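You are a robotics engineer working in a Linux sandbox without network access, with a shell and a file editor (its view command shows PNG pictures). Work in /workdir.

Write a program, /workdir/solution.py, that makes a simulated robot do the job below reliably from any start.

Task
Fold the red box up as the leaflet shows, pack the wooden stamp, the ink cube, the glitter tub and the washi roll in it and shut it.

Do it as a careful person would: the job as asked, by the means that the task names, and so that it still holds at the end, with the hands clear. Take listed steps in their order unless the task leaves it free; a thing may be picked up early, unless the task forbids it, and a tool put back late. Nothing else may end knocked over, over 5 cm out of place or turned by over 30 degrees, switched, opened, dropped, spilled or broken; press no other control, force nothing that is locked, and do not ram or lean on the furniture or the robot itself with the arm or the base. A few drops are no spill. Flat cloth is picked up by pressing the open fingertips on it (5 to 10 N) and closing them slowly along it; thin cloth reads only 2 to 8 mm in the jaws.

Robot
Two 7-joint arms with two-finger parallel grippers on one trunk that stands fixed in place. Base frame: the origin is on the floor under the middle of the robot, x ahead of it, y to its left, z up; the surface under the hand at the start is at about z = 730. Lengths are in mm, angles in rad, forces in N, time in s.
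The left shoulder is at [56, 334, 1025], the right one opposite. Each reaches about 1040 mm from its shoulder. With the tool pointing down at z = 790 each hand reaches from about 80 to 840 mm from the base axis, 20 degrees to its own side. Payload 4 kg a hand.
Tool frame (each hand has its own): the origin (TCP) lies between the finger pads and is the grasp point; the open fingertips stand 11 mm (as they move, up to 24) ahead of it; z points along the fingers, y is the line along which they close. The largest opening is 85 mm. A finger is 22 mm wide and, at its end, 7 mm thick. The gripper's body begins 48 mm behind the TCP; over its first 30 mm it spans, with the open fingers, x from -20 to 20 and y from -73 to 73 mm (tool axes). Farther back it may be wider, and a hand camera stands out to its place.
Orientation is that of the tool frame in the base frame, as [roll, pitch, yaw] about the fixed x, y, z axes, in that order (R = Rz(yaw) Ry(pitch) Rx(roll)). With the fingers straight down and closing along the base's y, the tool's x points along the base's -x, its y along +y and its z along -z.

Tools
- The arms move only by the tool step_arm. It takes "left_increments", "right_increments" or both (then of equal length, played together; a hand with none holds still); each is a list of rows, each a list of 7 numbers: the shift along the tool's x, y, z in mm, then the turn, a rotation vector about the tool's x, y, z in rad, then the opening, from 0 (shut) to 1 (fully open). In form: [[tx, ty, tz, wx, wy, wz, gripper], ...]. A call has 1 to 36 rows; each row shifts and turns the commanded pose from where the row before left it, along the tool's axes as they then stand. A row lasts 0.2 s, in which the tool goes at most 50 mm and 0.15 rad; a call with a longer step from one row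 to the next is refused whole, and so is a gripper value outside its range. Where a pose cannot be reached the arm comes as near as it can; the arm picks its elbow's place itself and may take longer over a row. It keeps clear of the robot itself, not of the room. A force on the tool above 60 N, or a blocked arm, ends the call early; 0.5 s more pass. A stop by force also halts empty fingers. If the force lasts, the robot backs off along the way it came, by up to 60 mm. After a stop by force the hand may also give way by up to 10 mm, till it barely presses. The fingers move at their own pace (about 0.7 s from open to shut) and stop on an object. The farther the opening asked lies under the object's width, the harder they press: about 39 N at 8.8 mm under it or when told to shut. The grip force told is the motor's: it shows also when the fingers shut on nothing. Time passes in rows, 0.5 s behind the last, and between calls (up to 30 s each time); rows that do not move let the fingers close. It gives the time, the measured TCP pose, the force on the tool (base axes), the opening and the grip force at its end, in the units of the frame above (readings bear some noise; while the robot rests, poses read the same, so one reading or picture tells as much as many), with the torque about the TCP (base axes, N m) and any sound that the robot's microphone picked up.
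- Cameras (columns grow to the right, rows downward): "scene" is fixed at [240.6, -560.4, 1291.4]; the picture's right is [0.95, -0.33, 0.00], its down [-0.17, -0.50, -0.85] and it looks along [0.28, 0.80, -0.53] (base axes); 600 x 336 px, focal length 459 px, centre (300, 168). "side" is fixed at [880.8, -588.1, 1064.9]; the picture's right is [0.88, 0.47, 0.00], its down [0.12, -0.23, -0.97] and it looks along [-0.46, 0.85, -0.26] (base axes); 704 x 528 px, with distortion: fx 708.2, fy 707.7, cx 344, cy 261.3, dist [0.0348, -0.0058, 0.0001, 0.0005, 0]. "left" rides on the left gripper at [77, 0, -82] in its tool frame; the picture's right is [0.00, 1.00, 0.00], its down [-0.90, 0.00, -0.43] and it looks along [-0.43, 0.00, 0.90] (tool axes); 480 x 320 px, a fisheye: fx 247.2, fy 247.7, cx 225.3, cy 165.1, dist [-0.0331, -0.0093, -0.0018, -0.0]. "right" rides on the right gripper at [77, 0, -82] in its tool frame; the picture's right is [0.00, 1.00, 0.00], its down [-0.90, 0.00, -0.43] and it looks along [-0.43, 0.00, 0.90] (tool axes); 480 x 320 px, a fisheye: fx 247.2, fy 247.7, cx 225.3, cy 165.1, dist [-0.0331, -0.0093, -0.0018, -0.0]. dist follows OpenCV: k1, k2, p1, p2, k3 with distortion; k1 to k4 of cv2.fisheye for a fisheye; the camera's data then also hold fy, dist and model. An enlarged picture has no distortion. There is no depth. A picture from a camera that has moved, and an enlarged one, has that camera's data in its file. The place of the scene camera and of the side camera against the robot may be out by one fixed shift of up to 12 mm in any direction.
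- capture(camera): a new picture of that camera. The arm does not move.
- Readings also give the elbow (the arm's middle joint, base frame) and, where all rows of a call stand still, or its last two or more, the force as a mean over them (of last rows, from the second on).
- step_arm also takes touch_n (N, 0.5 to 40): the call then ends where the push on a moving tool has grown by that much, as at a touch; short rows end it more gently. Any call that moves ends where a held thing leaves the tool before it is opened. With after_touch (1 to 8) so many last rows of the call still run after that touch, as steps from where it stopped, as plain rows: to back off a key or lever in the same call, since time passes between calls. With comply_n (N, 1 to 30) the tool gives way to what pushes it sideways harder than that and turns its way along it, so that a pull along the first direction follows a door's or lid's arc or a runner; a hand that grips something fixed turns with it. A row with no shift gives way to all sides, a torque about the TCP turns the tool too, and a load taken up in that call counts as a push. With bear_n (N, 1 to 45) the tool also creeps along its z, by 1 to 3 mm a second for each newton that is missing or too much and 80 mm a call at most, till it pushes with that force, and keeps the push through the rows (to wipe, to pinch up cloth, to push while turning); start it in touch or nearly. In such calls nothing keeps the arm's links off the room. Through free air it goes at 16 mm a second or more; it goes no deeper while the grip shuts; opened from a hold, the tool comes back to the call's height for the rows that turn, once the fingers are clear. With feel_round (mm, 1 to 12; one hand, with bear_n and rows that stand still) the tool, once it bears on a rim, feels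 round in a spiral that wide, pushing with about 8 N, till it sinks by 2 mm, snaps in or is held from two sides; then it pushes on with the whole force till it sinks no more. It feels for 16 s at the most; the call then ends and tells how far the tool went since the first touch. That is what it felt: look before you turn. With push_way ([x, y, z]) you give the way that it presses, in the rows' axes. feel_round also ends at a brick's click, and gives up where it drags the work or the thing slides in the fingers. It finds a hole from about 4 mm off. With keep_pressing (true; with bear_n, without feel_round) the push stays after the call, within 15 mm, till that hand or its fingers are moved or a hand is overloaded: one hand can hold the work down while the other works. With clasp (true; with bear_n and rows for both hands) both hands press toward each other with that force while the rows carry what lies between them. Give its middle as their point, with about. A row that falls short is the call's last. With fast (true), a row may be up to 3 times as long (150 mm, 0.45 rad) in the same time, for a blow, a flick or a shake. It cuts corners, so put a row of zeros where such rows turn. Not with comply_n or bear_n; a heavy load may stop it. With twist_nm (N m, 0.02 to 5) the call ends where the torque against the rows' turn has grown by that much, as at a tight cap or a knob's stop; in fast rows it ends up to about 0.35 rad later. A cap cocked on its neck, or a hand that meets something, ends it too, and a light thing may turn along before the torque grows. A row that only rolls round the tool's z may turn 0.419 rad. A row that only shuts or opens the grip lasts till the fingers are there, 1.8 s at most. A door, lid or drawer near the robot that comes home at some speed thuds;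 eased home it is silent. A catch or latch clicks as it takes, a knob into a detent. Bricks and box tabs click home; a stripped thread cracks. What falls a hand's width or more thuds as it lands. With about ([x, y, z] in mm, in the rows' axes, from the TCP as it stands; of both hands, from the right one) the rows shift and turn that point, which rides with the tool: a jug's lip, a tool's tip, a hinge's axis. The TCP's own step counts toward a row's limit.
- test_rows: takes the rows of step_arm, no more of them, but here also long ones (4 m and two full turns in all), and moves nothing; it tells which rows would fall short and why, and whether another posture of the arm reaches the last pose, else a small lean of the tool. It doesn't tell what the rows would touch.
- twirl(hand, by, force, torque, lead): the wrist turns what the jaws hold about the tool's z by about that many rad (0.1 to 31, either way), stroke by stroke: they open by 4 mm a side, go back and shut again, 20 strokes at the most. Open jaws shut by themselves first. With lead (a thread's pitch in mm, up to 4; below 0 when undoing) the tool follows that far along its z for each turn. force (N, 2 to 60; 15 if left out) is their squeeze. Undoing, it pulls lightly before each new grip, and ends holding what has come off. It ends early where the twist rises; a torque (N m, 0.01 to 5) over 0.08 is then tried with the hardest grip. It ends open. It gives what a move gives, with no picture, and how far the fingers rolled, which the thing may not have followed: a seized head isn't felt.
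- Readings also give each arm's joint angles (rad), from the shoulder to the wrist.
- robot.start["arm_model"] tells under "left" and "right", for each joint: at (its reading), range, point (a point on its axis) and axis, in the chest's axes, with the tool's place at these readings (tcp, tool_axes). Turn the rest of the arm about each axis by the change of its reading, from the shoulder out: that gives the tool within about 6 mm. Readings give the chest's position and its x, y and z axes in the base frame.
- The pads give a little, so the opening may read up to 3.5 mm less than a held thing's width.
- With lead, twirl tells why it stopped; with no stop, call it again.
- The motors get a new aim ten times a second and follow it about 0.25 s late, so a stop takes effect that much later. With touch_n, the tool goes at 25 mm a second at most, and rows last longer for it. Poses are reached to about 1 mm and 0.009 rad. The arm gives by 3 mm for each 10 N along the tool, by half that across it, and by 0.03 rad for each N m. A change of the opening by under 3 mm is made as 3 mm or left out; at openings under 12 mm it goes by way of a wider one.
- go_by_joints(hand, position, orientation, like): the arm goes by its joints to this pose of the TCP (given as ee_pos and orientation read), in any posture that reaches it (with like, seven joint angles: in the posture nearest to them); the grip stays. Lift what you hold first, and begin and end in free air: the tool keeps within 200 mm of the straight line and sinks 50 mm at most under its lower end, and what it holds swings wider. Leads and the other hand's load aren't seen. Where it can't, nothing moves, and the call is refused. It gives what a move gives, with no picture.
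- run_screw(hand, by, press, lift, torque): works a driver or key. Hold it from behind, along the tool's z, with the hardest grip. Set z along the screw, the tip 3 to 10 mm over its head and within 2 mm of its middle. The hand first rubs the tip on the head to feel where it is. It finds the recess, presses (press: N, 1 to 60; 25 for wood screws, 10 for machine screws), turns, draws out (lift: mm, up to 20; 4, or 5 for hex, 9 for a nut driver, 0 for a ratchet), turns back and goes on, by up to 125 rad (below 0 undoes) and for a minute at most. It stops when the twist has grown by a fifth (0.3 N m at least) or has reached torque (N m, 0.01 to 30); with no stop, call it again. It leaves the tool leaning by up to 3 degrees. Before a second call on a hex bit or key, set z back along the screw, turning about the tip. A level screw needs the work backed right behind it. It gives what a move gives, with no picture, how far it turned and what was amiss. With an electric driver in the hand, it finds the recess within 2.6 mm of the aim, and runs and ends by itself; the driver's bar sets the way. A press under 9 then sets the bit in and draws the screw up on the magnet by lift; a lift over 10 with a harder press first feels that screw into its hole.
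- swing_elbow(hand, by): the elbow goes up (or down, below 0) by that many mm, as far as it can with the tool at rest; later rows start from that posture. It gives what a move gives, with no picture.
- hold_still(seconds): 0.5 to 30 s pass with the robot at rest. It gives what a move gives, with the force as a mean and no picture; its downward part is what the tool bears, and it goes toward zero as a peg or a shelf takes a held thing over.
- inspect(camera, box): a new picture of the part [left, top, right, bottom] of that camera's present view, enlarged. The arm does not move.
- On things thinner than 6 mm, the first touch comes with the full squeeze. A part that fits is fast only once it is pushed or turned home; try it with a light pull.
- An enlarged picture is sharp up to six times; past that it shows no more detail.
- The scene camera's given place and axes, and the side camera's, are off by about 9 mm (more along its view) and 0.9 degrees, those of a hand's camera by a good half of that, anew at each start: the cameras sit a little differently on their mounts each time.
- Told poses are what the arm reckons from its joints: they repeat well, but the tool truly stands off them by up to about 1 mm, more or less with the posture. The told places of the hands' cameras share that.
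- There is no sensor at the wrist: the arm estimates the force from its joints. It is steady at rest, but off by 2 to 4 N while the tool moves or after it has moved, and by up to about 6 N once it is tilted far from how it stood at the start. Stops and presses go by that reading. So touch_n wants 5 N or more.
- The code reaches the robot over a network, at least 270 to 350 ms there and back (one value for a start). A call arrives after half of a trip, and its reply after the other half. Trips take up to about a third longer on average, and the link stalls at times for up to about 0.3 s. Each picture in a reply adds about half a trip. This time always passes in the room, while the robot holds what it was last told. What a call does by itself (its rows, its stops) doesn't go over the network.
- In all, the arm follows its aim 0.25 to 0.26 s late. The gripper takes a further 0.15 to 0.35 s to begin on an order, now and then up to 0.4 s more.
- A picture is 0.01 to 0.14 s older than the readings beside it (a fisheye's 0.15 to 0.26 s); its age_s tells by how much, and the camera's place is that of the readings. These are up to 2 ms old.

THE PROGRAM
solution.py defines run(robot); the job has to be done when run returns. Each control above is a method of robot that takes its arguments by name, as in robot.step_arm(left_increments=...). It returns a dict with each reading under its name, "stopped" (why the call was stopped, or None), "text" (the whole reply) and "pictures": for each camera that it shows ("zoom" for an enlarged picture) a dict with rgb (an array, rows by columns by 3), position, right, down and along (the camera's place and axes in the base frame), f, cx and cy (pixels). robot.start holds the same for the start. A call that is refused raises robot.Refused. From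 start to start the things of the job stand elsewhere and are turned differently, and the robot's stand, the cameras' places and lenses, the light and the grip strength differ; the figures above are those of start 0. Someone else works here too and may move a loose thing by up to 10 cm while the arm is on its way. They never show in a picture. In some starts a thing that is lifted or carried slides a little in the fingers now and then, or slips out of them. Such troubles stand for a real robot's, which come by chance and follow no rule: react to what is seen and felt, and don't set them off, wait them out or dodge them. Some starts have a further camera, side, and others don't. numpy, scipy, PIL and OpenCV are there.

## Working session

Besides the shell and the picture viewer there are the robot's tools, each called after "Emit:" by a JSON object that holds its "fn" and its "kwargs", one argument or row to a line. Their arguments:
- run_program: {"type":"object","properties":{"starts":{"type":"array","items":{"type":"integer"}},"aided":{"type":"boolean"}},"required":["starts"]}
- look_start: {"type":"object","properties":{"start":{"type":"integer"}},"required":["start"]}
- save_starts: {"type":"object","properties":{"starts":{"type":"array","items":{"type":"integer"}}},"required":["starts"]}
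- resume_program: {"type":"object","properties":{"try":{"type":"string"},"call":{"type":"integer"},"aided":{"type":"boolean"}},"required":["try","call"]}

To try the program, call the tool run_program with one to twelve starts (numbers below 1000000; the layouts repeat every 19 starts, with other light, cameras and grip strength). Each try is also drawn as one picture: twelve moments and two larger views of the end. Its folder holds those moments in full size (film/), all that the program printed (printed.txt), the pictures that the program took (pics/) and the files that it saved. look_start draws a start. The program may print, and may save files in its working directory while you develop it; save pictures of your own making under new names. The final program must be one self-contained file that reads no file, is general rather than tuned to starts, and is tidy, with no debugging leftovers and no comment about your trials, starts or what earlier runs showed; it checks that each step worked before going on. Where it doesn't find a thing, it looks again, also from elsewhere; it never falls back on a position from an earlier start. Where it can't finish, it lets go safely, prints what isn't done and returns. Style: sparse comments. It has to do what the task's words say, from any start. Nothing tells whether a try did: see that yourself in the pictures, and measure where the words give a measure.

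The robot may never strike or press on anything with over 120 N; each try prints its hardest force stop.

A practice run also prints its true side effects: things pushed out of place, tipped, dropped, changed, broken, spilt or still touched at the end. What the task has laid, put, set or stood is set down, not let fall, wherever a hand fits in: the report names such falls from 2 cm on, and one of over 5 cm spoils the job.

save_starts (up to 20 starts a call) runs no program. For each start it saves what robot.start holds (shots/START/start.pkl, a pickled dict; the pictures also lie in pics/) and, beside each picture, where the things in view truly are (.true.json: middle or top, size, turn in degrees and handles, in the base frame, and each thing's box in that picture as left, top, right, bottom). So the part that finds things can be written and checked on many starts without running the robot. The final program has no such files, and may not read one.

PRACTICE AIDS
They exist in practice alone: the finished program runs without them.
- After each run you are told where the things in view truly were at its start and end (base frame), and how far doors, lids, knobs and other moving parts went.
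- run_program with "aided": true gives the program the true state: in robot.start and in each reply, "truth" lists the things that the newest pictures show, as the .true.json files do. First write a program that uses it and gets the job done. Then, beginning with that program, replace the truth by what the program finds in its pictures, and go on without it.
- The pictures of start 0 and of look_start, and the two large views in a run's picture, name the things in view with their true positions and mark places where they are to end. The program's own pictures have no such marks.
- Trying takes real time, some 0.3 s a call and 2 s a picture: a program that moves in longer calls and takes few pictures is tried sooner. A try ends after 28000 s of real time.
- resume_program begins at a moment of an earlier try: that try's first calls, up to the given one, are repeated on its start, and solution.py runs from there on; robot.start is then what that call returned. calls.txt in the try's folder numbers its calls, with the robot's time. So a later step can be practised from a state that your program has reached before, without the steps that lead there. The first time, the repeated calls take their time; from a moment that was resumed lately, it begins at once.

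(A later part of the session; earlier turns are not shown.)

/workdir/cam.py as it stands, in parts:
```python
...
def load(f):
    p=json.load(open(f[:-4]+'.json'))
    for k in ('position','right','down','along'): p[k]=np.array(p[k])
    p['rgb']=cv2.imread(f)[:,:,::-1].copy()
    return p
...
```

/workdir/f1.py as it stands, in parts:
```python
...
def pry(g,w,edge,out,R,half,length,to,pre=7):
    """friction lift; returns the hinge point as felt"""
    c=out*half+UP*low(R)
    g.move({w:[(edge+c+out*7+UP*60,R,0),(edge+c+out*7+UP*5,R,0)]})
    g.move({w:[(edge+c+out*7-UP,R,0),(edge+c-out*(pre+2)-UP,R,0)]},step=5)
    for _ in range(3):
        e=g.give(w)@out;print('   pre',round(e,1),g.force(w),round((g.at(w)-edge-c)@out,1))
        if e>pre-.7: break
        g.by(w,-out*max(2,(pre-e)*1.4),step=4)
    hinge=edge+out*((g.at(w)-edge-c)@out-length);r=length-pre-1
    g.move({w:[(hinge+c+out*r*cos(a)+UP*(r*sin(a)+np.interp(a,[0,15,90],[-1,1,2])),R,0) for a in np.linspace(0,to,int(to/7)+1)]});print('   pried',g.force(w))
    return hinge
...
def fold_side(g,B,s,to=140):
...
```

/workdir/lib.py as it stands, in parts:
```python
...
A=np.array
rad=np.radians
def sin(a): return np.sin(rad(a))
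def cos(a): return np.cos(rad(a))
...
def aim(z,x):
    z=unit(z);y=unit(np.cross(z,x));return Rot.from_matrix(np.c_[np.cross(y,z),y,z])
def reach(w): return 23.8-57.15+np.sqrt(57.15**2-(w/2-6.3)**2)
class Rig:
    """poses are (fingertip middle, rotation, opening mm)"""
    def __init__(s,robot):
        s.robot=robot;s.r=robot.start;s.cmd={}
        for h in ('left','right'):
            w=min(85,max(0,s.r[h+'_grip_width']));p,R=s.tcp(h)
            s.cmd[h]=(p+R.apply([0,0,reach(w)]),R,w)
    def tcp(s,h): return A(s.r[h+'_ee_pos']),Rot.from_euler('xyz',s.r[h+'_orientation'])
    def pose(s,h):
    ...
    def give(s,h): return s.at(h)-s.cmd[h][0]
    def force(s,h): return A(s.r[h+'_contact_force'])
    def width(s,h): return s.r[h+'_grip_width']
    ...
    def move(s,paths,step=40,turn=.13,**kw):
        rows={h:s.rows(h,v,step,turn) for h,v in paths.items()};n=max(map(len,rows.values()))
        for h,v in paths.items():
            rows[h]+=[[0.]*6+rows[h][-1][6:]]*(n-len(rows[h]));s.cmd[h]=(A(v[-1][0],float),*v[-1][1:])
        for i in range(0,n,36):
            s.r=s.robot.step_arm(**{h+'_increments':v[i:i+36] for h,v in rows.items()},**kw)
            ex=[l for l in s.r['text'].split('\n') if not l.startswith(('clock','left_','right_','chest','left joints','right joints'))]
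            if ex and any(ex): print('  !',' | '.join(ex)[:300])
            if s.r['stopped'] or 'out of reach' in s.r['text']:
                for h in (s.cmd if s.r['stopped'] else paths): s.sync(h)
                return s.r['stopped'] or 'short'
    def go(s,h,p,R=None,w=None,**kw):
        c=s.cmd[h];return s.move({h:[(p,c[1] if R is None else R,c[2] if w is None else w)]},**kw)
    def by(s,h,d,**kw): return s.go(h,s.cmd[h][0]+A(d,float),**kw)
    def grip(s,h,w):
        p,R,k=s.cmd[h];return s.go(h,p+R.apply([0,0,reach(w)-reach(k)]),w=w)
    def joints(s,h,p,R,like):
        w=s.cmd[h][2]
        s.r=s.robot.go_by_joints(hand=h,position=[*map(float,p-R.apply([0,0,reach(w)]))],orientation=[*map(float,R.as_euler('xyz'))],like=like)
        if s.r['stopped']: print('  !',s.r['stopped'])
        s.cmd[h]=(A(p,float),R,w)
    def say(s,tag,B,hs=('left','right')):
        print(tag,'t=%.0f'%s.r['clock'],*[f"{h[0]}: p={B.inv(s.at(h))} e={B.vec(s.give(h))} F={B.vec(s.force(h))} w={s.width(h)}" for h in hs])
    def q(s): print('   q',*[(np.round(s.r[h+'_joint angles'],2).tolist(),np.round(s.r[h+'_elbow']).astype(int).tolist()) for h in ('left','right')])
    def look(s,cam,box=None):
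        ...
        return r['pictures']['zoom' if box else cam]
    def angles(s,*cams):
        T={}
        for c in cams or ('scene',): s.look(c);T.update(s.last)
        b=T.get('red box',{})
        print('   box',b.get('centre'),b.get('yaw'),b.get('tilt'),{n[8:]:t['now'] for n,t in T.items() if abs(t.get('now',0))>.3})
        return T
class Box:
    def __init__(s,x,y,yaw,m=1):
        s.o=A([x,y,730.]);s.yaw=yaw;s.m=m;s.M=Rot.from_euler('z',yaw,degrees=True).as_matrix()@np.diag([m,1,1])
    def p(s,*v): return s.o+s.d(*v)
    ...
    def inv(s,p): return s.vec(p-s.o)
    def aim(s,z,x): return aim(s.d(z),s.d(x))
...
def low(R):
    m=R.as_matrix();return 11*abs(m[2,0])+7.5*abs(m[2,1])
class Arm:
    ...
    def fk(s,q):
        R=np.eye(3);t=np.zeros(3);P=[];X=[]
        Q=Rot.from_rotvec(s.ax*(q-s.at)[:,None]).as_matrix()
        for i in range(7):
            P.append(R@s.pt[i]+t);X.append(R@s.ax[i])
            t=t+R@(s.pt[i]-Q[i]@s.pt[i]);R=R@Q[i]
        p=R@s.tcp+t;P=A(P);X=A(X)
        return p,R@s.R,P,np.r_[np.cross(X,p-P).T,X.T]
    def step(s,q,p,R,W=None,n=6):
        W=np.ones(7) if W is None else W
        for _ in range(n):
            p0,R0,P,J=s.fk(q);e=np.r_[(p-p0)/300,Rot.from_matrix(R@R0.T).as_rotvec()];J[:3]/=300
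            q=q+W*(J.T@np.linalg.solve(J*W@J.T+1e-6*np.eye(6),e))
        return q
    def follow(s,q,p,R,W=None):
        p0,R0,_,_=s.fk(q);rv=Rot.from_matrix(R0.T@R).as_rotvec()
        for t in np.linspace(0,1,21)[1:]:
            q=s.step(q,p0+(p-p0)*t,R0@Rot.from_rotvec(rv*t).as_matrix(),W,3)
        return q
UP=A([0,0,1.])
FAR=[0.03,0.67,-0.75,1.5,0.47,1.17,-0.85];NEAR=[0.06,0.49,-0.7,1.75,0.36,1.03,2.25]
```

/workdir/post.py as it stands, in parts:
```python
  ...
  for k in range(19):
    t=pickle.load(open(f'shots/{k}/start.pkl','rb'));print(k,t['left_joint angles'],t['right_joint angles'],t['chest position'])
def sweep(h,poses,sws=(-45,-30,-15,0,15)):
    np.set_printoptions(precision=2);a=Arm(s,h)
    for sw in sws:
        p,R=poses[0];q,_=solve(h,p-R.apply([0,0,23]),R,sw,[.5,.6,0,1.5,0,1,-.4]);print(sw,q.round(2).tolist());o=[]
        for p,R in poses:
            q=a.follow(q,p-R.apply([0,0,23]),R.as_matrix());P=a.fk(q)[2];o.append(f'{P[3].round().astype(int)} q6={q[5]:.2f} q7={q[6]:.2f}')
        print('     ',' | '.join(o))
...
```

View /workdir/v/m.png

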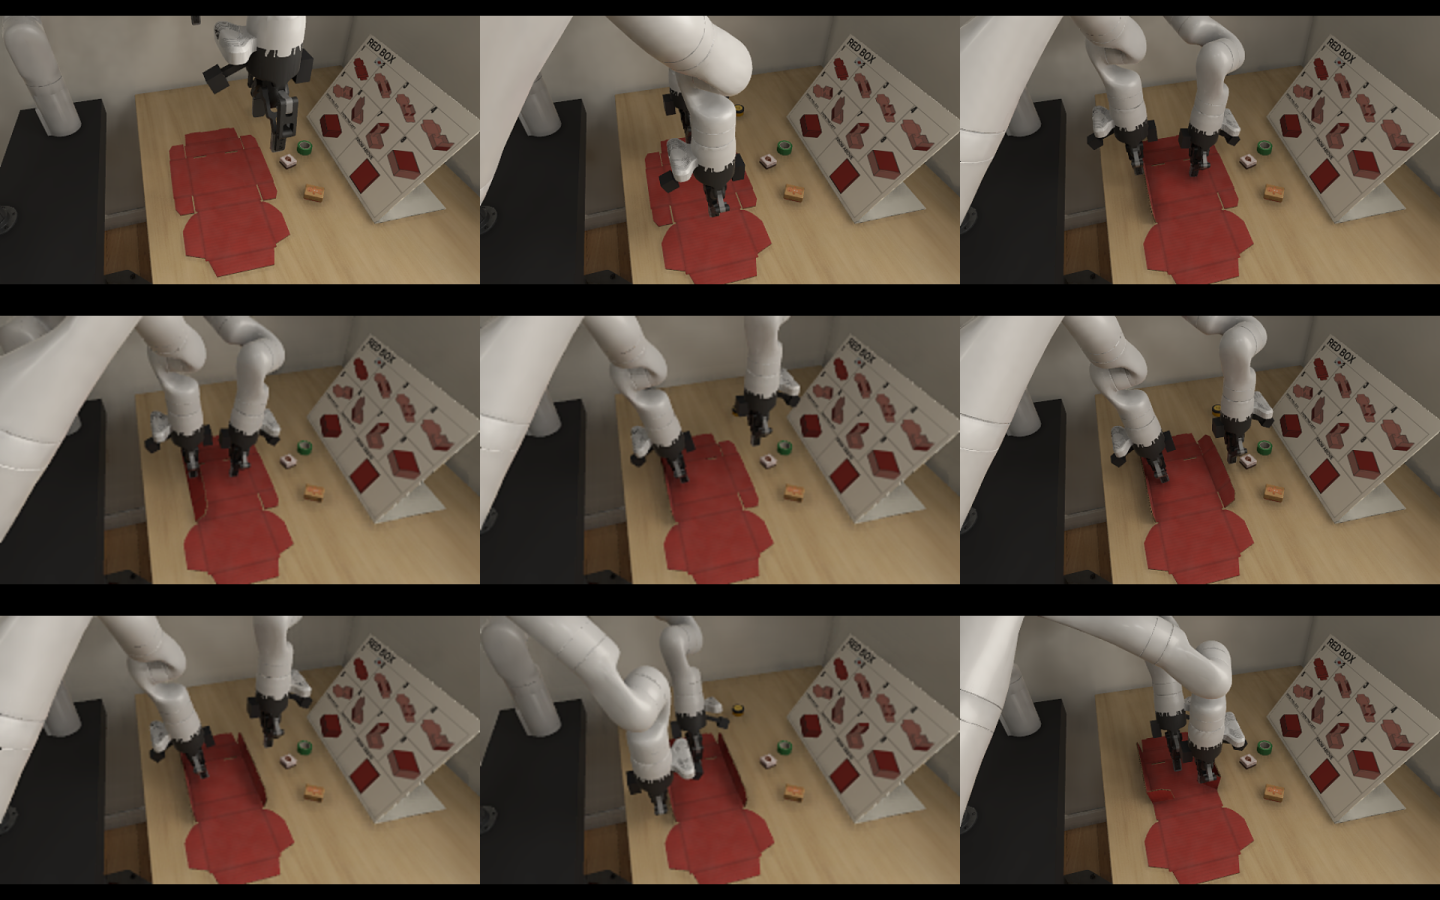

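```bash
cd /workdir; cat > mock.py <<'E'
import pickle,sys,copy
import numpy as np
from scipy.spatial.transform import Rotation as Rot
from lib import Arm,reach,A
def parts(w):
    # boxes in tool frame about the TCP: (x0,x1,yhalf,d0,d1) d measured back from the closed tip
    k=w/2;t=23.6-reach(w)
    return [(-11,11,13+k,t,45+t),(-20,20,33+k*.9,45+t,60+t),(-20,20,48+k*.55,60+t,75+t),(-20,20,62+k*.25,75,105),(-56,-36,15,110,165),(60,102,15,100,145),(36,80,12,130,150),(38,80,47,165,205)]
NAMES=['finger','link1','link2','link3','block','cam','bracket','module','body','wrist','forearm','upper']
def pts(w):
    P=[];N=[]
    for i,(a,b,y,d0,d1) in enumerate(parts(w)):
        G=np.stack(np.meshgrid(np.linspace(a,b,4),np.linspace(-y,y,7),23.6-np.linspace(d0,d1,4)),-1).reshape(-1,3);P.append(G);N+=[i]*len(G)
    for i,(r,d0,d1) in enumerate(((38,79,165),(42,165,333))):
        th=np.linspace(0,2*np.pi,16,endpoint=False)
        for d in np.linspace(d0,d1,6): P.append(np.c_[r*np.cos(th),r*np.sin(th),0*th+23.6-d]);N+=[8+i]*16
    return np.concatenate(P),A(N)
def seg(X,a,b):
    t=np.clip((X-a)@(b-a)/((b-a)@(b-a)),0,1);return np.linalg.norm(X-a-t[:,None]*(b-a),axis=1)
def sdf(X,p,R,P,w):
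    L=(X-p)@R;D=[]
    for a,b,y,d0,d1 in parts(w):
        q=abs(L-[(a+b)/2,0,23.6-(d0+d1)/2])-[(b-a)/2,y,(d1-d0)/2];D.append(np.linalg.norm(np.maximum(q,0),axis=1)+np.minimum(q.max(1),0))
    for r,d0,d1 in ((38,79,165),(42,165,333)):
        q=np.c_[np.hypot(L[:,0],L[:,1])-r,abs(L[:,2]-23.6+(d0+d1)/2)-(d1-d0)/2];D.append(np.linalg.norm(np.maximum(q,0),axis=1)+np.minimum(q.max(1),0))
    D.append(seg(X,P[5],P[3])-46);D.append(seg(X,P[3],P[1])-50)
    return A(D)
class Mock:
    class Refused(Exception): pass
    mock=True
    def __init__(s,k=2):
        s.start=pickle.load(open(f'shots/{k}/start.pkl','rb'));s.arm={h:Arm(s.start,h) for h in ('left','right')}
        s.q={h:A(s.start[h+'_joint angles']) for h in s.arm};s.w={h:85. for h in s.arm};s.t=0;s.cmd={h:s.arm[h].fk(s.q[h])[:2] for h in s.arm};s.reset();s.start.update(s.reply())
    def reset(s): s.st=dict(hand=(999,),arm=999,ymax=-999,ymin=999,xmax=0,lim=9,q6=9,q4=9,err=0,zlow=999)
    def report(s,tag):
        t=s.st;print(f"  [{tag}] hand {t['hand']} arms {t['arm']:.0f} y {t['ymin']:.0f}..{t['ymax']:.0f} xmax {t['xmax']:.0f} zlow {t['zlow']:.0f} lim {t['lim']:.2f} |q6| {t['q6']:.2f} q4 {t['q4']:.2f} err {t['err']:.1f}",*[(np.round(s.q[h],2).tolist(),np.round(s.arm[h].fk(s.q[h])[2][3]).astype(int).tolist()) for h in s.arm]);s.reset()
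    def check(s):
        F={h:s.arm[h].fk(s.q[h]) for h in s.arm};t=s.st
        for h,o in (('left','right'),('right','left')):
            X,N=pts(s.w[h]);X=X@F[h][1].T+F[h][0];D=sdf(X,*F[o][:3],s.w[o]);i,j=np.unravel_index(D.argmin(),D.shape)
            if D[i,j]<t['hand'][0]: t['hand']=(int(D[i,j]),h[0]+NAMES[N[j]],o[0]+NAMES[i])
            P=F[h][2];Y=np.r_[np.linspace(P[5],P[3],12),np.linspace(P[3],P[1],12)];Q=F[o][2]
            t['arm']=min(t['arm'],seg(Y,Q[5],Q[3]).min()-92,seg(Y,Q[3],Q[1]).min()-96)
            t['ymax']=max(t['ymax'],X[:,1].max(),P[3][1]+55,P[5][1]+50);t['ymin']=min(t['ymin'],X[:,1].min(),P[3][1]-55,P[5][1]-50);t['xmax']=max(t['xmax'],X[:,0].max())
            t['zlow']=min(t['zlow'],X[N>0,2].min()-730)
            t['lim']=min(t['lim'],(s.arm[h].lim[:,1]-s.q[h]).min(),(s.q[h]-s.arm[h].lim[:,0]).min());t['q6']=min(t['q6'],abs(s.q[h][5]));t['q4']=min(t['q4'],s.q[h][3])
    def reply(s):
        r=dict(clock=s.t,text='',stopped=None)
        for h in s.arm:
            p,R,P,_=s.arm[h].fk(s.q[h]);r.update({h+'_ee_pos':p,h+'_orientation':Rot.from_matrix(R).as_euler('xyz'),h+'_contact_force':np.zeros(3),h+'_grip_width':s.w[h],h+'_joint angles':s.q[h],h+'_elbow':P[3],h+'_grip_force':0})
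        return r
    def step_arm(s,**kw):
        rows={h:kw[h+'_increments'] for h in s.arm if h+'_increments' in kw}
        for i in range(len(next(iter(rows.values())))):
            for h,v in rows.items():
                p,R=s.cmd[h];r=A(v[i]);p=p+R@r[:3];R=R@Rot.from_rotvec(r[3:6]).as_matrix();s.cmd[h]=p,R;s.w[h]=r[6]*85
                assert np.linalg.norm(r[:3])<=50 and np.linalg.norm(r[3:6])<=.15
                a=s.arm[h];p0,R0=a.fk(s.q[h])[:2];rv=Rot.from_matrix(R0.T@R).as_rotvec()
                if np.linalg.norm(p-p0)+np.linalg.norm(rv)>1e-3:
                    for t in (.33,.66,1): s.q[h]=a.step(s.q[h],p0+(p-p0)*t,R0@Rot.from_rotvec(rv*t).as_matrix(),n=2)
                s.st['err']=max(s.st['err'],np.linalg.norm(a.fk(s.q[h])[0]-p))
            s.check();s.t+=.2
        s.t+=.9;return s.reply()
    def go_by_joints(s,hand,position,orientation,like):
        R=Rot.from_euler('xyz',orientation).as_matrix();a=s.arm[hand];q=a.follow(A(like,float),A(position),R)
        for _ in range(60):
            n=np.linalg.svd(a.fk(q)[3])[2][-1];q=a.step(q+n*(n@(A(like)-q))*.5,A(position),R,n=2)
        q0=s.q[hand]
        for t in np.linspace(0,1,12): s.q[hand]=q0+(q-q0)*t;s.check()
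        s.cmd[hand]=A(position),R;s.t+=5;return s.reply()
    def hold_still(s,seconds): s.t+=seconds;return s.reply()
E
python3 - <<'E'
import re
s=open('lib.py').read()
s=s.replace("    def angles(s,*cams):\n        T={}\n","    def angles(s,*cams):\n        T={}\n        if hasattr(s.robot,'mock'): return T\n")
s=s.replace("    def say(s,tag,B,hs=('left','right')):\n","    def say(s,tag,B,hs=('left','right')):\n        if hasattr(s.robot,'mock'): return s.robot.report(tag)\n")
s=s.replace("s.yaw=yaw;s.m=m;","s.yaw=yaw;s.m=m;s.F,s.K=('left','right')[::m];")
open('lib.py','w').write(s)
E
cat > t.py <<'E'
from mock import *
exec(open('lib.py').read());exec(open('f1.py').read().replace("    for _ in range(3):","    for _ in range(0):"))
r=Mock();g=Rig(r);B=Box(470,-40,180)
g.grip('left',0);g.grip('right',0)
g.joints('right',B.p(148,0,200),B.aim(-UP,[1,0,0]),NEAR);g.joints('left',B.p(-38,0,200),B.aim(-UP,[-1,0,0]),FAR);g.say('j',B)
fold_side(g,B,1);fold_side(g,B,-1);g.say('e',B)
E
time python3 t.py
```

```text
  [j] hand (71, 'rwrist', 'lforearm') arms 67 y -434..422 xmax 618 zlow 245 lim 0.21 |q6| 1.06 q4 1.09 err 0.0 ([0.38, 0.82, -0.7, 1.09, 0.5, 1.39, -1.0], [345, 224, 1316]) ([0.28, 0.4, -0.76, 1.8, 0.31, 1.06, 2.0], [214, -294, 1414])
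  [hold] hand (81, 'lblock', 'rblock') arms 86 y -338..274 xmax 638 zlow 26 lim 0.56 |q6| 0.75 q4 0.98 err 0.0 ([0.36, 1.19, -0.65, 1.06, 0.5, 1.21, -0.92], [427, 199, 1183]) ([0.39, 0.57, -0.63, 1.97, 0.48, 0.75, 1.84], [271, -251, 1380])
   pried [0. 0. 0.]
  [pry] hand (43, 'lblock', 'rblock') arms 71 y -294..254 xmax 635 zlow 26 lim 0.50 |q6| 0.50 q4 1.06 err 0.0 ([0.36, 1.19, -0.65, 1.06, 0.5, 1.21, -0.92], [427, 199, 1183]) ([0.36, 0.73, -0.56, 1.87, 0.57, 0.71, 1.89], [322, -239, 1341])
  [over] hand (7, 'rblock', 'lblock') arms 43 y -295..254 xmax 635 zlow 26 lim 0.52 |q6| 0.55 q4 1.06 err 0.0 ([0.36, 1.19, -0.65, 1.06, 0.5, 1.21, -0.92], [427, 199, 1183]) ([0.33, 0.8, -0.54, 1.79, 0.59, 0.73, 1.94], [344, -239, 1321])
  [hold] hand (7, 'rblock', 'lblock') arms 43 y -311..262 xmax 720 zlow 26 lim 0.59 |q6| 0.42 q4 0.76 err 0.0 ([0.4, 1.12, -0.62, 0.76, 0.57, 1.38, -0.82], [411, 190, 1210]) ([0.58, 0.79, -0.26, 1.94, 0.91, 0.42, 1.55], [313, -172, 1322])
   pried [0. 0. 0.]
  [pry] hand (43, 'lblock', 'rblock') arms 95 y -227..257 xmax 719 zlow 26 lim 0.59 |q6| 0.42 q4 0.80 err 0.0 ([0.38, 1.06, -0.61, 1.11, 0.59, 1.14, -0.98], [402, 202, 1233]) ([0.58, 0.79, -0.26, 1.94, 0.91, 0.42, 1.55], [313, -172, 1322])
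  [over] hand (7, 'lblock', 'rblock') arms 66 y -227..257 xmax 711 zlow 26 lim 0.59 |q6| 0.42 q4 0.88 err 0.0 ([0.39, 1.03, -0.6, 1.24, 0.6, 1.04, -1.06], [395, 201, 1244]) ([0.58, 0.79, -0.26, 1.94, 0.91, 0.42, 1.55], [313, -172, 1322])
  [e] hand (7, 'lblock', 'rblock') arms 66 y -278..257 xmax 690 zlow 26 lim 0.59 |q6| 0.42 q4 0.92 err 0.0 ([0.38, 1.06, -0.63, 0.92, 0.56, 1.3, -0.89], [402, 200, 1233]) ([0.46, 0.65, -0.43, 1.9, 0.75, 0.61, 1.73], [290, -223, 1361])
real	0m1.310s
user	0m1.316s
sys	0m0.095s
```

```bash
cd /workdir; cat > f1.py <<'E'
def tool(B,h,x=0,y=0):
    """hand leaning by x, y degrees toward the box's axes, camera on its own side"""
    return B.aim([-np.tan(rad(x)),-np.tan(rad(y)),-1],[-1 if h==B.F else 1,0,0])
def hold(g,B,h,x,y,R,push=(0,0,0),depth=19):
    z=2.6+low(R)
    g.move({h:[(B.p(x,y,z+6),R,0)]});g.go(h,B.p(x,y,z-depth)-B.d(push)*3,step=7)
    return g.at(h)
def unhold(g,h,up=60):
    p=g.at(h);_,R,w=g.cmd[h]
    g.move({h:[(p+UP*4,R,w),(p+UP*15,R,w)]},step=10);g.by(h,UP*up)
def drag(g,B,C):
    S={B.F:(0,-50),B.K:(0,180)}
    g.move({h:[(B.p(*v,60),g.cmd[h][1],0),(B.p(*v,8),g.cmd[h][1],0)] for h,v in S.items()})
    g.move({h:[(B.p(*v,-2),g.cmd[h][1],0)] for h,v in S.items()},step=5)
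    Bs=[Box(*(B.o+(C.o-B.o)*t)[:2],B.yaw+(C.yaw-B.yaw)*t,B.m) for t in np.linspace(0,1,8)[1:]]
    g.move({h:[(b.p(*v,-2),g.cmd[h][1],0) for b in Bs] for h,v in S.items()});g.say('drag',C)
    g.move({h:[(C.p(*v,8),g.cmd[h][1],0),(C.p(*v,90),g.cmd[h][1],0)] for h,v in S.items()})
def pry(g,w,edge,out,R,half,length,to,pre=7):
    """friction lift; returns the hinge point as felt"""
    c=out*half+UP*low(R)
    g.move({w:[(edge+c+out*7+UP*60,R,0),(edge+c+out*7+UP*5,R,0)]})
    g.move({w:[(edge+c+out*7-UP,R,0),(edge+c-out*(pre+2)-UP,R,0)]},step=5)
    if hasattr(g.robot,'mock'): hinge=edge-out*length
    else:
      for _ in range(3):
        e=g.give(w)@out;print('   pre',round(e,1),g.force(w),round((g.at(w)-edge-c)@out,1))
        if e>pre-.7: break
        g.by(w,-out*max(2,(pre-e)*1.4),step=4)
      hinge=edge+out*((g.at(w)-edge-c)@out-length)
    r=length-pre-1
    g.move({w:[(hinge+c+out*r*cos(a)+UP*(r*sin(a)+np.interp(a,[0,15,90],[-1,1,2])),R,0) for a in np.linspace(0,to,int(to/7)+1)]})
    return hinge
def crease(g,B,w,edge,out,R,length,to,wait=10,cam='scene'):
    hinge=pry(g,w,edge,out,R,11,length,85);g.say('pry',B);g.angles(cam)
    c=hinge+out*11;k=length/48
    g.move({w:[(c+k*(out*r*cos(a)+UP*r*sin(a)),R,0) for a,r in ((70,42),(55,43),(40,46),(30,58))]})
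    def at(a): return c+k*(out*48*cos(a)+UP*(48*sin(a)-10) if a<90 else out*38*cos(a)+UP*(1.3+38*sin(a))),R,0
    g.move({w:[(c+k*(out*56+UP*10),R,0)]+[at(a) for a in np.linspace(25,to,12)]});g.say('over',B);g.angles(cam)
    g.r=g.robot.hold_still(seconds=wait)
    g.move({w:[at(a) for a in np.linspace(to,55,7)]+[(c+out*35+UP*90,R,0)]})
def fold_side(g,B,s,to=140):
    w,h=(B.K,B.F) if s>0 else (B.F,B.K);R=tool(B,w);RH=tool(B,h,-s*12)
    g.move({w:[(B.p(s*148,0,90),R,0)],h:[(B.p(-s*38,0,90),RH,0)]})
    hold(g,B,h,-s*38,0,RH,[-s,0,0]);g.say('hold',B)
    crease(g,B,w,B.p(s*129.5,0,0),B.d(s,0,0),R,48,to);unhold(g,h)
def fold_ears(g,B,e,to=140):
    w,h=(B.K,B.F) if e>0 else (B.F,B.K)
    R=tool(B,w,0,e*8);RH=tool(B,h,0,-e*20)
    g.move({w:[(B.p(100,e*110,90),R,0)],h:[(B.p(0,-e*25,90),RH,0)]})
    hold(g,B,h,0,-e*25,RH,depth=14);g.say('hold',B)
    for s in (1,-1):
        def at(a,z=32):
            n=A([cos(a),sin(a)]);k=1.3+12*abs(n[0])+12*abs(n[1])
            return B.p(s*(86-38*sin(a)+k*n[0]),e*(68+38*cos(a)+k*n[1]),z),R,0
        g.move({w:[at(-15,90),at(-15)]});g.move({w:[at(a) for a in np.linspace(-15,to,14)]});g.say('ear',B);g.angles()
        g.r=g.robot.hold_still(seconds=3)
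        g.move({w:[at(a) for a in np.linspace(to,45,8)]+[at(45,90)]})
    unhold(g,h)
E
cat > f2.py <<'E'
FORK=[0.05,0.7,0.3,1.98,-1.13,1.12,1.06]
def fold_front(g,B,X=-25):
    w,h=B.F,B.K;out=B.d(0,-1,0);R=tool(B,w);RH=tool(B,h,0,22)
    g.move({w:[(B.p(0,-186,90),R,0)],h:[(B.p(-10,35,90),RH,0)]})
    h0=hold(g,B,h,-10,35,RH,[0,1,0]);g.say('hold',B)
    hinge=pry(g,w,B.p(-10,-172,0),out,R,7.5,49,135);g.say('pry',B);g.angles()
    g.r=g.robot.hold_still(seconds=3)
    c=hinge+out*7.5
    g.move({w:[(c+out*r*cos(a)+UP*r*sin(a),R,0) for a,r in ((120,42),(100,44),(80,48),(60,58),(50,85))]});g.angles()
    d=(g.at(h)-h0)*[1,1,0];print(d,B.inv(hinge));B=Box(*(B.o+d)[:2],B.yaw,B.m)
    def fork(y,z,l,k): return B.p(X,y+cos(l)*k/2,z+sin(l)*k/2),tool(B,w,0,-l),k
    g.go(w,B.p(X,-170,120),w=32)
    g.joints(w,*fork(-175,110,45,32)[:2],FORK)
    g.move({w:[fork(-178,50,45,32),fork(-178,7,45,32)]})
    g.move({w:[fork(-125,6,45,32)]},step=10);g.say('in',B);g.angles('right')
    def arc(a): return fork(-71.5-44*cos(a)-1.3*sin(a),max(6,1.3+44*sin(a)-1.3*cos(a)),np.interp(a,[0,50,90],[45,40,15]),32)
    g.move({w:[arc(a) for a in np.linspace(5,90,12)]+[fork(-72.3,28,0,32),fork(-72.3,20,0,18)]},step=6);g.say('up',B);g.angles()
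    g.go(w,B.p(X,-67,20),R,0,step=4);g.r=g.robot.hold_still(seconds=1);g.say('pinch',B);g.angles()
    unhold(g,h);B=Box(*(B.o+B.d(0,B.inv(g.at(w))[1]+68.3,0))[:2],B.yaw,B.m)
    RP=tool(B,h,22,0)
    g.move({h:[(B.p(52,-10,80),RP,0),(B.p(52,-67,80),RP,0),(B.p(52,-67,62),RP,0)]});g.say('above',B)
    g.grip(w,13);g.angles()
    for z in (52,46,40,36):
        g.go(h,B.p(52,-67,z),step=4);g.say('press',B);g.angles()
    g.grip(w,0);g.r=g.robot.hold_still(seconds=1);g.say('shut',B);g.angles()
    g.grip(w,30);g.angles();unhold(g,h,30);g.by(h,B.d(0,130,0));g.angles();g.by(w,UP*90);g.say('end',B)
    return B
E
cat > t.py <<'E'
from mock import *
for f in ('lib','f1','f2'): exec(open(f+'.py').read())
r=Mock();g=Rig(r);B=Box(460,-40,180)
g.grip('left',0);g.grip('right',0)
g.joints('right',B.p(148,0,200),B.aim(-UP,[1,0,0]),NEAR);g.joints('left',B.p(-38,0,200),B.aim(-UP,[-1,0,0]),FAR);g.say('j',B)
fold_side(g,B,1);fold_side(g,B,-1);g.say('e',B)
fold_ears(g,B,1);fold_ears(g,B,-1);fold_front(g,B)
E
time python3 t.py | tail -n +9
```

```text
  [hold] hand (57, 'lblock', 'rblock') arms 119 y -428..387 xmax 658 zlow 22 lim 0.37 |q6| 0.39 q4 1.17 err 0.0 ([0.11, 0.96, -0.65, 1.79, 0.59, 0.39, -1.02], [401, 299, 1270]) ([-0.17, 0.53, -0.8, 2.16, 0.47, 0.57, 2.21], [263, -373, 1391])
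  [ear] hand (8, 'llink3', 'rlink3') arms 156 y -419..354 xmax 562 zlow 22 lim 0.29 |q6| 0.35 q4 1.79 err 0.0 ([0.11, 0.96, -0.65, 1.79, 0.59, 0.39, -1.02], [401, 299, 1270]) ([0.07, 0.73, -0.62, 1.98, 0.59, 0.52, 2.08], [339, -316, 1340])
  [ear] hand (8, 'llink3', 'rlink3') arms 156 y -439..354 xmax 627 zlow 22 lim 0.40 |q6| 0.39 q4 1.47 err 0.0 ([0.11, 0.96, -0.65, 1.79, 0.59, 0.39, -1.02], [401, 299, 1270]) ([0.0, 0.87, -0.67, 1.68, 0.57, 0.73, 2.25], [379, -336, 1299])
  [hold] hand (8, 'llink3', 'rlink3') arms 156 y -447..380 xmax 588 zlow 22 lim 0.49 |q6| 0.35 q4 1.62 err 0.0 ([0.08, 0.58, -0.75, 2.04, 0.5, 0.61, -1.13], [287, 319, 1379]) ([-0.07, 0.92, -0.66, 1.91, 0.56, 0.35, 2.29], [392, -361, 1281])
  [ear] hand (8, 'llink3', 'rlink3') arms 156 y -416..365 xmax 518 zlow 22 lim 0.43 |q6| 0.35 q4 1.83 err 0.0 ([0.25, 0.79, -0.62, 1.83, 0.59, 0.6, -1.19], [350, 262, 1322]) ([-0.07, 0.92, -0.66, 1.91, 0.56, 0.35, 2.29], [392, -361, 1281])
  [ear] hand (8, 'llink3', 'rlink3') arms 156 y -416..385 xmax 673 zlow 22 lim 0.52 |q6| 0.35 q4 1.36 err 0.0 ([0.17, 0.93, -0.66, 1.54, 0.57, 0.79, -1.0], [390, 279, 1281]) ([-0.07, 0.92, -0.66, 1.91, 0.56, 0.35, 2.29], [392, -361, 1281])
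  [hold] hand (8, 'llink3', 'rlink3') arms 156 y -469..399 xmax 634 zlow 16 lim 0.62 |q6| 0.34 q4 1.52 err 0.0 ([-0.03, 0.68, -0.7, 1.8, 0.56, 0.87, -0.94], [321, 344, 1354]) ([-0.13, 0.96, -0.69, 1.9, 0.56, 0.34, 2.34], [399, -383, 1269])
  [pry] hand (49, 'llink3', 'rlink3') arms 175 y -438..393 xmax 572 zlow 16 lim 0.63 |q6| 0.34 q4 1.67 err 0.0 ([0.21, 0.85, -0.61, 1.67, 0.63, 0.82, -1.1], [368, 271, 1305]) ([-0.13, 0.96, -0.69, 1.9, 0.56, 0.34, 2.34], [399, -383, 1269])
[0. 0. 0.] [ -10. -123.    0.]
  [in] hand (58, 'llink3', 'rlink3') arms 185 y -438..412 xmax 587 zlow 16 lim 0.59 |q6| 0.34 q4 1.67 err 0.0 ([0.17, 0.91, 0.18, 1.94, -1.4, 0.94, 1.19], [390, 279, 1281]) ([-0.13, 0.96, -0.69, 1.9, 0.56, 0.34, 2.34], [399, -383, 1269])
  [up] hand (2, 'llink3', 'rlink3') arms 132 y -438..353 xmax 587 zlow 16 lim 0.59 |q6| 0.34 q4 1.56 err 0.0 ([1.01, 0.9, 0.66, 1.58, -0.67, 0.9, -0.1], [243, 53, 1282]) ([-0.13, 0.96, -0.69, 1.9, 0.56, 0.34, 2.34], [399, -383, 1269])
  [pinch] hand (12, 'llink3', 'rlink3') arms 140 y -438..109 xmax 587 zlow 16 lim 0.63 |q6| 0.34 q4 1.59 err 0.0 ([1.0, 0.9, 0.66, 1.59, -0.67, 0.89, -0.09], [244, 54, 1284]) ([-0.13, 0.96, -0.69, 1.9, 0.56, 0.34, 2.34], [399, -383, 1269])
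  [above] hand (7, 'llink3', 'rlink3') arms -1 y -460..109 xmax 587 zlow 20 lim 0.46 |q6| 0.35 q4 1.59 err 0.0 ([1.0, 0.9, 0.66, 1.59, -0.67, 0.89, -0.09], [244, 54, 1284]) ([0.96, 0.63, -0.06, 1.93, 0.81, 0.51, 1.43], [206, -129, 1364])
  [press] hand (10, 'lblock', 'rblock') arms 5 y -184..109 xmax 587 zlow 65 lim 0.59 |q6| 0.48 q4 1.59 err 0.0 ([1.0, 0.9, 0.66, 1.59, -0.67, 0.89, -0.09], [244, 54, 1284]) ([0.98, 0.66, -0.04, 1.94, 0.83, 0.48, 1.4], [208, -121, 1358])
  [press] hand (10, 'rblock', 'lblock') arms 8 y -173..109 xmax 587 zlow 65 lim 0.59 |q6| 0.46 q4 1.59 err 0.0 ([1.0, 0.9, 0.66, 1.59, -0.67, 0.89, -0.09], [244, 54, 1284]) ([0.99, 0.67, -0.03, 1.94, 0.84, 0.46, 1.38], [208, -116, 1355])
  [press] hand (10, 'lblock', 'rblock') arms 10 y -168..109 xmax 587 zlow 65 lim 0.59 |q6| 0.45 q4 1.59 err 0.0 ([1.0, 0.9, 0.66, 1.59, -0.67, 0.89, -0.09], [244, 54, 1284]) ([1.0, 0.68, -0.02, 1.94, 0.85, 0.45, 1.37], [208, -111, 1352])
  [press] hand (10, 'rblock', 'lblock') arms 11 y -164..109 xmax 587 zlow 65 lim 0.59 |q6| 0.44 q4 1.59 err 0.0 ([1.0, 0.9, 0.66, 1.59, -0.67, 0.89, -0.09], [244, 54, 1284]) ([1.0, 0.69, -0.01, 1.94, 0.86, 0.44, 1.36], [209, -108, 1349])
  [shut] hand (10, 'rblock', 'lblock') arms 11 y -163..109 xmax 587 zlow 65 lim 0.59 |q6| 0.44 q4 1.59 err 0.0 ([1.0, 0.9, 0.66, 1.59, -0.67, 0.89, -0.09], [244, 54, 1284]) ([1.0, 0.69, -0.01, 1.94, 0.86, 0.44, 1.36], [209, -108, 1349])
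  [end] hand (10, 'rblock', 'lblock') arms -2 y -253..133 xmax 587 zlow 65 lim 0.28 |q6| 0.29 q4 1.52 err 0.0 ([1.04, 0.77, 0.75, 1.52, -0.56, 1.08, -0.17], [214, 78, 1325]) ([0.84, 0.45, 0.06, 2.25, 0.98, 0.29, 1.44], [186, -198, 1404])
real	0m2.569s
user	0m2.727s
sys	0m0.036s
```

```bash
cd /workdir; cat > f2.py <<'E'
FORK=[0.05,0.7,0.3,1.98,-1.13,1.12,1.06]
def fold_front(g,B,X=-28):
    w,h=B.F,B.K;out=B.d(0,-1,0);R=tool(B,w);RH=tool(B,h,0,24)
    g.move({w:[(B.p(0,-186,90),R,0)],h:[(B.p(0,42,90),RH,0)]})
    h0=hold(g,B,h,0,42,RH,[0,1,0]);g.say('hold',B)
    hinge=pry(g,w,B.p(0,-172,0),out,R,7.5,49,135);g.say('pry',B);g.angles()
    g.r=g.robot.hold_still(seconds=1)
    c=hinge+out*7.5
    g.move({w:[(c+out*r*cos(a)+UP*r*sin(a),R,0) for a,r in ((120,42),(100,44),(80,48),(60,58),(50,85))]});g.angles()
    d=(g.at(h)-h0)*[1,1,0];print(d,B.inv(hinge));B=Box(*(B.o+d)[:2],B.yaw,B.m)
    def fork(y,z,l,k): return B.p(X,y+cos(l)*k/2,z+sin(l)*k/2),tool(B,w,0,-l),k
    g.go(w,B.p(X,-170,120),w=32)
    g.joints(w,*fork(-175,110,45,32)[:2],FORK)
    g.move({w:[fork(-178,50,45,32),fork(-178,7,45,32)]})
    g.move({w:[fork(-125,6,45,32)]},step=10);g.say('in',B);g.angles('right')
    def arc(a): return fork(-71.5-44*cos(a)-1.3*sin(a),max(6,1.3+44*sin(a)-1.3*cos(a)),np.interp(a,[0,50,90],[45,40,15]),32)
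    g.move({w:[arc(a) for a in np.linspace(5,90,12)]+[fork(-72.3,28,0,32),fork(-72.3,20,0,18)]},step=6);g.say('up',B);g.angles()
    g.go(w,B.p(X,-67,20),R,0,step=4);g.r=g.robot.hold_still(seconds=1);g.say('pinch',B);g.angles()
    unhold(g,h);B=Box(*(B.o+B.d(0,B.inv(g.at(w))[1]+68.3,0))[:2],B.yaw,B.m)
    RP=tool(B,h,20,0)
    g.go(h,B.p(54,70,130));g.joints(h,B.p(54,60,130),RP,NEAR)
    g.move({h:[(B.p(54,-67,80),RP,0),(B.p(54,-67,62),RP,0)]});g.say('above',B)
    g.grip(w,13);g.angles()
    for z in (52,46,40,36):
        g.go(h,B.p(54,-67,z),step=4);g.say('press',B);g.angles()
    g.grip(w,0);g.r=g.robot.hold_still(seconds=1);g.say('shut',B);g.angles()
    g.grip(w,40);g.angles();unhold(g,h,30);g.by(h,B.d(0,130,0));g.angles();g.by(w,UP*90);g.say('end',B)
    return B
E
python3 t.py | tail -n 11
```

```text
[0. 0. 0.] [   0. -123.    0.]
  [in] hand (67, 'llink3', 'rlink3') arms 203 y -454..412 xmax 590 zlow 14 lim 0.58 |q6| 0.29 q4 1.66 err 0.0 ([0.17, 0.92, 0.18, 1.93, -1.4, 0.94, 1.18], [391, 279, 1280]) ([-0.18, 0.97, -0.7, 1.95, 0.56, 0.29, 2.38], [397, -399, 1267])
  [up] hand (11, 'llink3', 'rlink3') arms 151 y -454..353 xmax 590 zlow 14 lim 0.58 |q6| 0.29 q4 1.55 err 0.0 ([1.0, 0.91, 0.66, 1.57, -0.67, 0.9, -0.1], [245, 53, 1281]) ([-0.18, 0.97, -0.7, 1.95, 0.56, 0.29, 2.38], [397, -399, 1267])
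  [pinch] hand (22, 'llink3', 'rlink3') arms 159 y -454..109 xmax 590 zlow 14 lim 0.58 |q6| 0.29 q4 1.58 err 0.0 ([1.0, 0.9, 0.66, 1.58, -0.67, 0.9, -0.09], [246, 54, 1282]) ([-0.18, 0.97, -0.7, 1.95, 0.56, 0.29, 2.38], [397, -399, 1267])
  [above] hand (10, 'lblock', 'rblock') arms -7 y -514..109 xmax 590 zlow 18 lim 0.38 |q6| 0.30 q4 1.58 err 0.0 ([1.0, 0.9, 0.66, 1.58, -0.67, 0.9, -0.09], [246, 54, 1282]) ([0.71, 0.68, -0.41, 1.9, 1.0, 0.66, 1.3], [262, -164, 1354])
  [press] hand (10, 'lblock', 'rblock') arms 0 y -219..109 xmax 590 zlow 65 lim 0.62 |q6| 0.64 q4 1.58 err 0.0 ([1.0, 0.9, 0.66, 1.58, -0.67, 0.9, -0.09], [246, 54, 1282]) ([0.72, 0.7, -0.39, 1.91, 1.03, 0.64, 1.27], [264, -157, 1349])
  [press] hand (10, 'rblock', 'lblock') arms 5 y -210..109 xmax 590 zlow 65 lim 0.62 |q6| 0.63 q4 1.58 err 0.0 ([1.0, 0.9, 0.66, 1.58, -0.67, 0.9, -0.09], [246, 54, 1282]) ([0.73, 0.71, -0.38, 1.91, 1.04, 0.63, 1.25], [266, -153, 1346])
  [press] hand (10, 'rblock', 'lblock') arms 6 y -206..109 xmax 590 zlow 65 lim 0.62 |q6| 0.62 q4 1.58 err 0.0 ([1.0, 0.9, 0.66, 1.58, -0.67, 0.9, -0.09], [246, 54, 1282]) ([0.74, 0.72, -0.37, 1.92, 1.06, 0.62, 1.23], [267, -149, 1343])
  [press] hand (10, 'rblock', 'lblock') arms 8 y -203..109 xmax 590 zlow 65 lim 0.61 |q6| 0.61 q4 1.58 err 0.0 ([1.0, 0.9, 0.66, 1.58, -0.67, 0.9, -0.09], [246, 54, 1282]) ([0.75, 0.72, -0.36, 1.92, 1.07, 0.61, 1.22], [268, -146, 1341])
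  [shut] hand (10, 'rblock', 'lblock') arms 8 y -201..109 xmax 590 zlow 65 lim 0.61 |q6| 0.61 q4 1.58 err 0.0 ([1.0, 0.9, 0.66, 1.58, -0.67, 0.9, -0.09], [246, 54, 1282]) ([0.75, 0.72, -0.36, 1.92, 1.07, 0.61, 1.22], [268, -146, 1341])
  [end] hand (10, 'rblock', 'lblock') arms -8 y -299..133 xmax 590 zlow 66 lim 0.32 |q6| 0.46 q4 1.51 err 0.0 ([1.04, 0.77, 0.75, 1.51, -0.57, 1.08, -0.17], [216, 78, 1323]) ([0.5, 0.48, -0.35, 2.22, 1.11, 0.46, 1.33], [231, -244, 1399])
```

```bash
cd /workdir; python3 - <<'E'
import json,numpy as np
for k in range(19):
    T={}
    for c in ('left','right','side','scene'):
        try: 
            for t in json.load(open(f'shots/{k}/pics/000_{c}.true.json')): T[t['name']]=t
        except Exception as e: pass
    b=T['red box'];print(k,b['centre'][:2],b['yaw'],{n[:5]:[int(v) for v in t['centre']] for n,t in T.items() if not n.startswith('red box') and 'centre' in t})
E
tail -12 runs/016_start2/solution.py
```

```text
def run(robot):
    g=Rig(robot)
    B=truebox({t['name']:t for t in robot.start['truth']})
    g.joints('left',A([500,110,920.]),aim([0,0,-1],[1,0,0]),FAR)
    g.joints('right',A([400,-110,920.]),aim([0,0,-1],[-1,0,0]),NEAR)
    drag(g,B,Box(455,0,180));B=gettrue(g)
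    fold_side(g,B,1);B=gettrue(g)
    fold_side(g,B,-1);B=gettrue(g)
    g.move({'left':[(B.p(0,-130,150),g.cmd['left'][1],0)],'right':[(B.p(0,130,150),g.cmd['right'][1],0)]})
    g.move({'right':[(B.p(0,130,150),B.aim(-UP,[0,-1,0]),0),(B.p(0,130,150),B.aim(-UP,[-1,0,0]),0)]},turn=.4);g.q()
    fold_ears(g,B,1);B=gettrue(g)
    fold_ears(g,B,-1);B=gettrue(g);g.q()Traceback (most recent call last):
  File "<stdin>", line 8, in <module>
KeyError: 'red box'
```

```bash
cd /workdir; cat > t2.py <<'E'
from post import *
exec(open('f1.py').read())
B=Box(460,-40,180);w='left';X=-28
def fork(y,z,l,k): return B.p(X,y+cos(l)*k/2,z+sin(l)*k/2),tool(B,w,0,-l)
sweep(w,[fork(-175,110,45,32),fork(-178,7,45,32),fork(-125,6,45,32),fork(-100,35,40,32),fork(-72,45,15,32),fork(-72,20,0,18)],(-15,-5,5,15))
E
python3 t2.py; python3 - <<'E'
import json
print(json.load(open('/workdir/shots/2/pics/000_scene.true.json'))[:3] if isinstance(json.load(open('/workdir/shots/2/pics/000_scene.true.json')),list) else str(json.load(open('/workdir/shots/2/pics/000_scene.true.json')))[:900])
E
```

```text
-15 [0.22, 0.7, 0.43, 1.92, -1.21, 1.19, 1.0]
      [ 328  275 1344] q6=1.19 q7=1.00 | [ 396  278 1272] q6=1.11 q7=1.24 | [ 388  246 1274] q6=1.05 q7=1.20 | [ 349  215 1308] q6=0.97 q7=1.00 | [ 260  103 1317] q6=0.86 q7=0.26 | [ 236   37 1270] q6=0.94 q7=-0.04
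-5 [0.04, 0.68, 0.16, 1.92, -1.11, 1.04, 0.92]
      [ 324  325 1352] q6=1.04 q7=0.92 | [ 393  337 1282] q6=0.93 q7=1.19 | [ 392  306 1282] q6=0.86 q7=1.16 | [ 357  269 1316] q6=0.80 q7=0.95 | [ 275  135 1329] q6=0.77 q7=0.15 | [ 252   63 1287] q6=0.88 q7=-0.14
5 [-0.15, 0.68, -0.12, 1.91, -0.98, 0.9, 0.83]
      [ 320  375 1352] q6=0.90 q7=0.83 | [ 388  399 1279] q6=0.74 q7=1.09 | [ 395  370 1276] q6=0.66 q7=1.07 | [ 366  323 1313] q6=0.64 q7=0.85 | [ 288  161 1336] q6=0.70 q7=0.05 | [ 266   84 1297] q6=0.83 q7=-0.24
15 [-0.33, 0.72, -0.38, 1.9, -0.82, 0.78, 0.7]
      [ 318  424 1343] q6=0.78 q7=0.70 | [ 382  457 1264] q6=0.58 q7=0.92 | [ 396  430 1258] q6=0.49 q7=0.90 | [ 374  371 1302] q6=0.50 q7=0.70 | [ 299  183 1338] q6=0.66 q7=-0.05 | [ 278  102 1303] q6=0.80 q7=-0.33
{'time_s': 0.0, 'things': [{'name': 'red box', 'centre': [473.0, 32.0, 732.0], 'size': [163.0, 143.0, 3.0], 'yaw': 177.0, 'tilt': 0, 'foot_top_z': [730.0, 733.0], 'box': [233, 166, 321, 225]}, {'name': 'wooden stamp', 'centre': [677.0, -115.0, 740.0], 'size': [36.0, 46.0, 21.0], 'yaw': 57.0, 'tilt': 0, 'foot_top_z': [730.0, 751.0], 'box': [379, 210, 406, 234]}, {'name': 'red box inside', 'top': [473.0, 30.0, 733.0], 'size': [136.0, 106.0], 'yaw': 177.0}, {'name': 'ink cube', 'centre': [658.0, 8.0, 739.0], 'size': [34.0, 34.0, 19.0], 'yaw': -166.0, 'tilt': 0, 'foot_top_z': [730.0, 749.0], 'box': [349, 173, 371, 192]}, {'name': 'glitter tub', 'centre': [653.0, 254.0, 741.0], 'size': [40.0, 40.0, 22.0], 'yaw': 74.0, 'tilt': 0, 'foot_top_z': [730.0, 752.0]}, {'name': 'washi roll', 'centre': [725.0, 47.0, 740.0], 'size': [42.0, 42.0, 20.0], 'yaw': 58.0, 'tilt': 0, 'foot_top_z': [730.0, 750.0]
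```

```bash
cd /workdir; python3 - <<'E'
import json,numpy as np,os
for k in range(19):
    T={}
    for c in ('left','right','side','scene'):
        f=f'shots/{k}/pics/000_{c}.true.json'
        if os.path.exists(f):
            for t in json.load(open(f))['things']: T[t['name']]=t
    b=T['red box'];print(k,'side' if os.path.exists(f'shots/{k}/pics/000_side.png') else '    ',b['centre'][:2],b['yaw'],{n[:5]:[int(v) for v in t['centre']] for n,t in T.items() if not n.startswith('red box') and 'centre' in t})
E
```

```text
0 side [486.0, 173.0] 177.0 {'woode': [658, -48, 740], 'ink c': [593, -132, 739], 'glitt': [643, 343, 741], 'washi': [588, 46, 743]}
1 side [526.0, 109.0] 159.0 {'woode': [758, -82, 740], 'ink c': [700, -169, 739], 'glitt': [648, 305, 741], 'washi': [765, 139, 740]}
2 side [473.0, 32.0] 177.0 {'woode': [677, -115, 740], 'ink c': [658, 8, 739], 'glitt': [653, 254, 741], 'washi': [725, 47, 740]}
3 side [402.0, 80.0] -170.0 {'woode': [661, 13, 740], 'ink c': [583, 225, 739], 'glitt': [700, 273, 741], 'washi': [671, 126, 740]}
4 side [531.0, -52.0] -147.0 {'woode': [723, 15, 740], 'ink c': [563, 200, 739], 'glitt': [549, 436, 741], 'washi': [669, 266, 740]}
5 side [518.0, 168.0] 144.0 {'woode': [641, -62, 740], 'ink c': [730, 20, 739], 'glitt': [731, 115, 741], 'washi': [772, 246, 740]}
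6 side [402.0, 251.0] 143.0 {'woode': [579, 233, 742], 'ink c': [547, 14, 739], 'glitt': [669, 224, 741], 'washi': [578, 97, 740]}
7 side [435.0, 34.0] -156.0 {'woode': [639, 171, 740], 'ink c': [674, -20, 739], 'glitt': [583, 362, 741], 'washi': [593, 261, 740]}
8 side [452.0, 47.0] -146.0 {'woode': [612, 58, 743], 'ink c': [654, 192, 739], 'glitt': [700, 11, 741], 'washi': [578, 351, 740]}
9 side [400.0, -18.0] 26.0 {'woode': [634, -118, 740], 'ink c': [662, 179, 739], 'glitt': [553, 283, 741], 'washi': [507, 183, 740], 'box l': [814, -30, 863]}
10 side [444.0, 190.0] 154.0 {'woode': [635, 19, 740], 'ink c': [643, 189, 739], 'glitt': [647, 335, 741], 'washi': [556, 383, 740]}
11 side [487.0, 1.0] -149.0 {'woode': [621, -169, 743], 'ink c': [694, 205, 739], 'glitt': [579, 205, 741], 'washi': [609, 276, 740]}
12 side [405.0, 77.0] -169.0 {'woode': [599, -55, 740], 'ink c': [657, 175, 739], 'glitt': [626, 253, 741], 'washi': [629, 62, 740]}
13 side [481.0, 5.0] 174.0 {'woode': [637, -191, 740], 'ink c': [667, 17, 739], 'glitt': [490, 350, 741], 'washi': [577, 228, 740]}
14 side [360.0, 112.0] -21.0 {'woode': [591, -1, 740], 'ink c': [513, -111, 739], 'glitt': [646, 260, 741], 'washi': [615, 164, 740]}
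15 side [435.0, 199.0] -176.0 {'woode': [641, 85, 740], 'ink c': [635, 160, 739], 'glitt': [504, 353, 744], 'washi': [591, 356, 740]}
16 side [404.0, -9.0] -148.0 {'woode': [660, -217, 740], 'ink c': [570, 104, 739], 'glitt': [454, 322, 741], 'washi': [649, -30, 740]}
17 side [371.0, -25.0] 14.0 {'woode': [661, 47, 740], 'ink c': [584, 74, 739], 'glitt': [585, 345, 741], 'washi': [534, 186, 740], 'box l': [819, -18, 863]}
18 side [470.0, 216.0] 143.0 {'woode': [482, -174, 740], 'ink c': [599, -106, 739], 'glitt': [634, 24, 741], 'washi': [551, -9, 740]}
```

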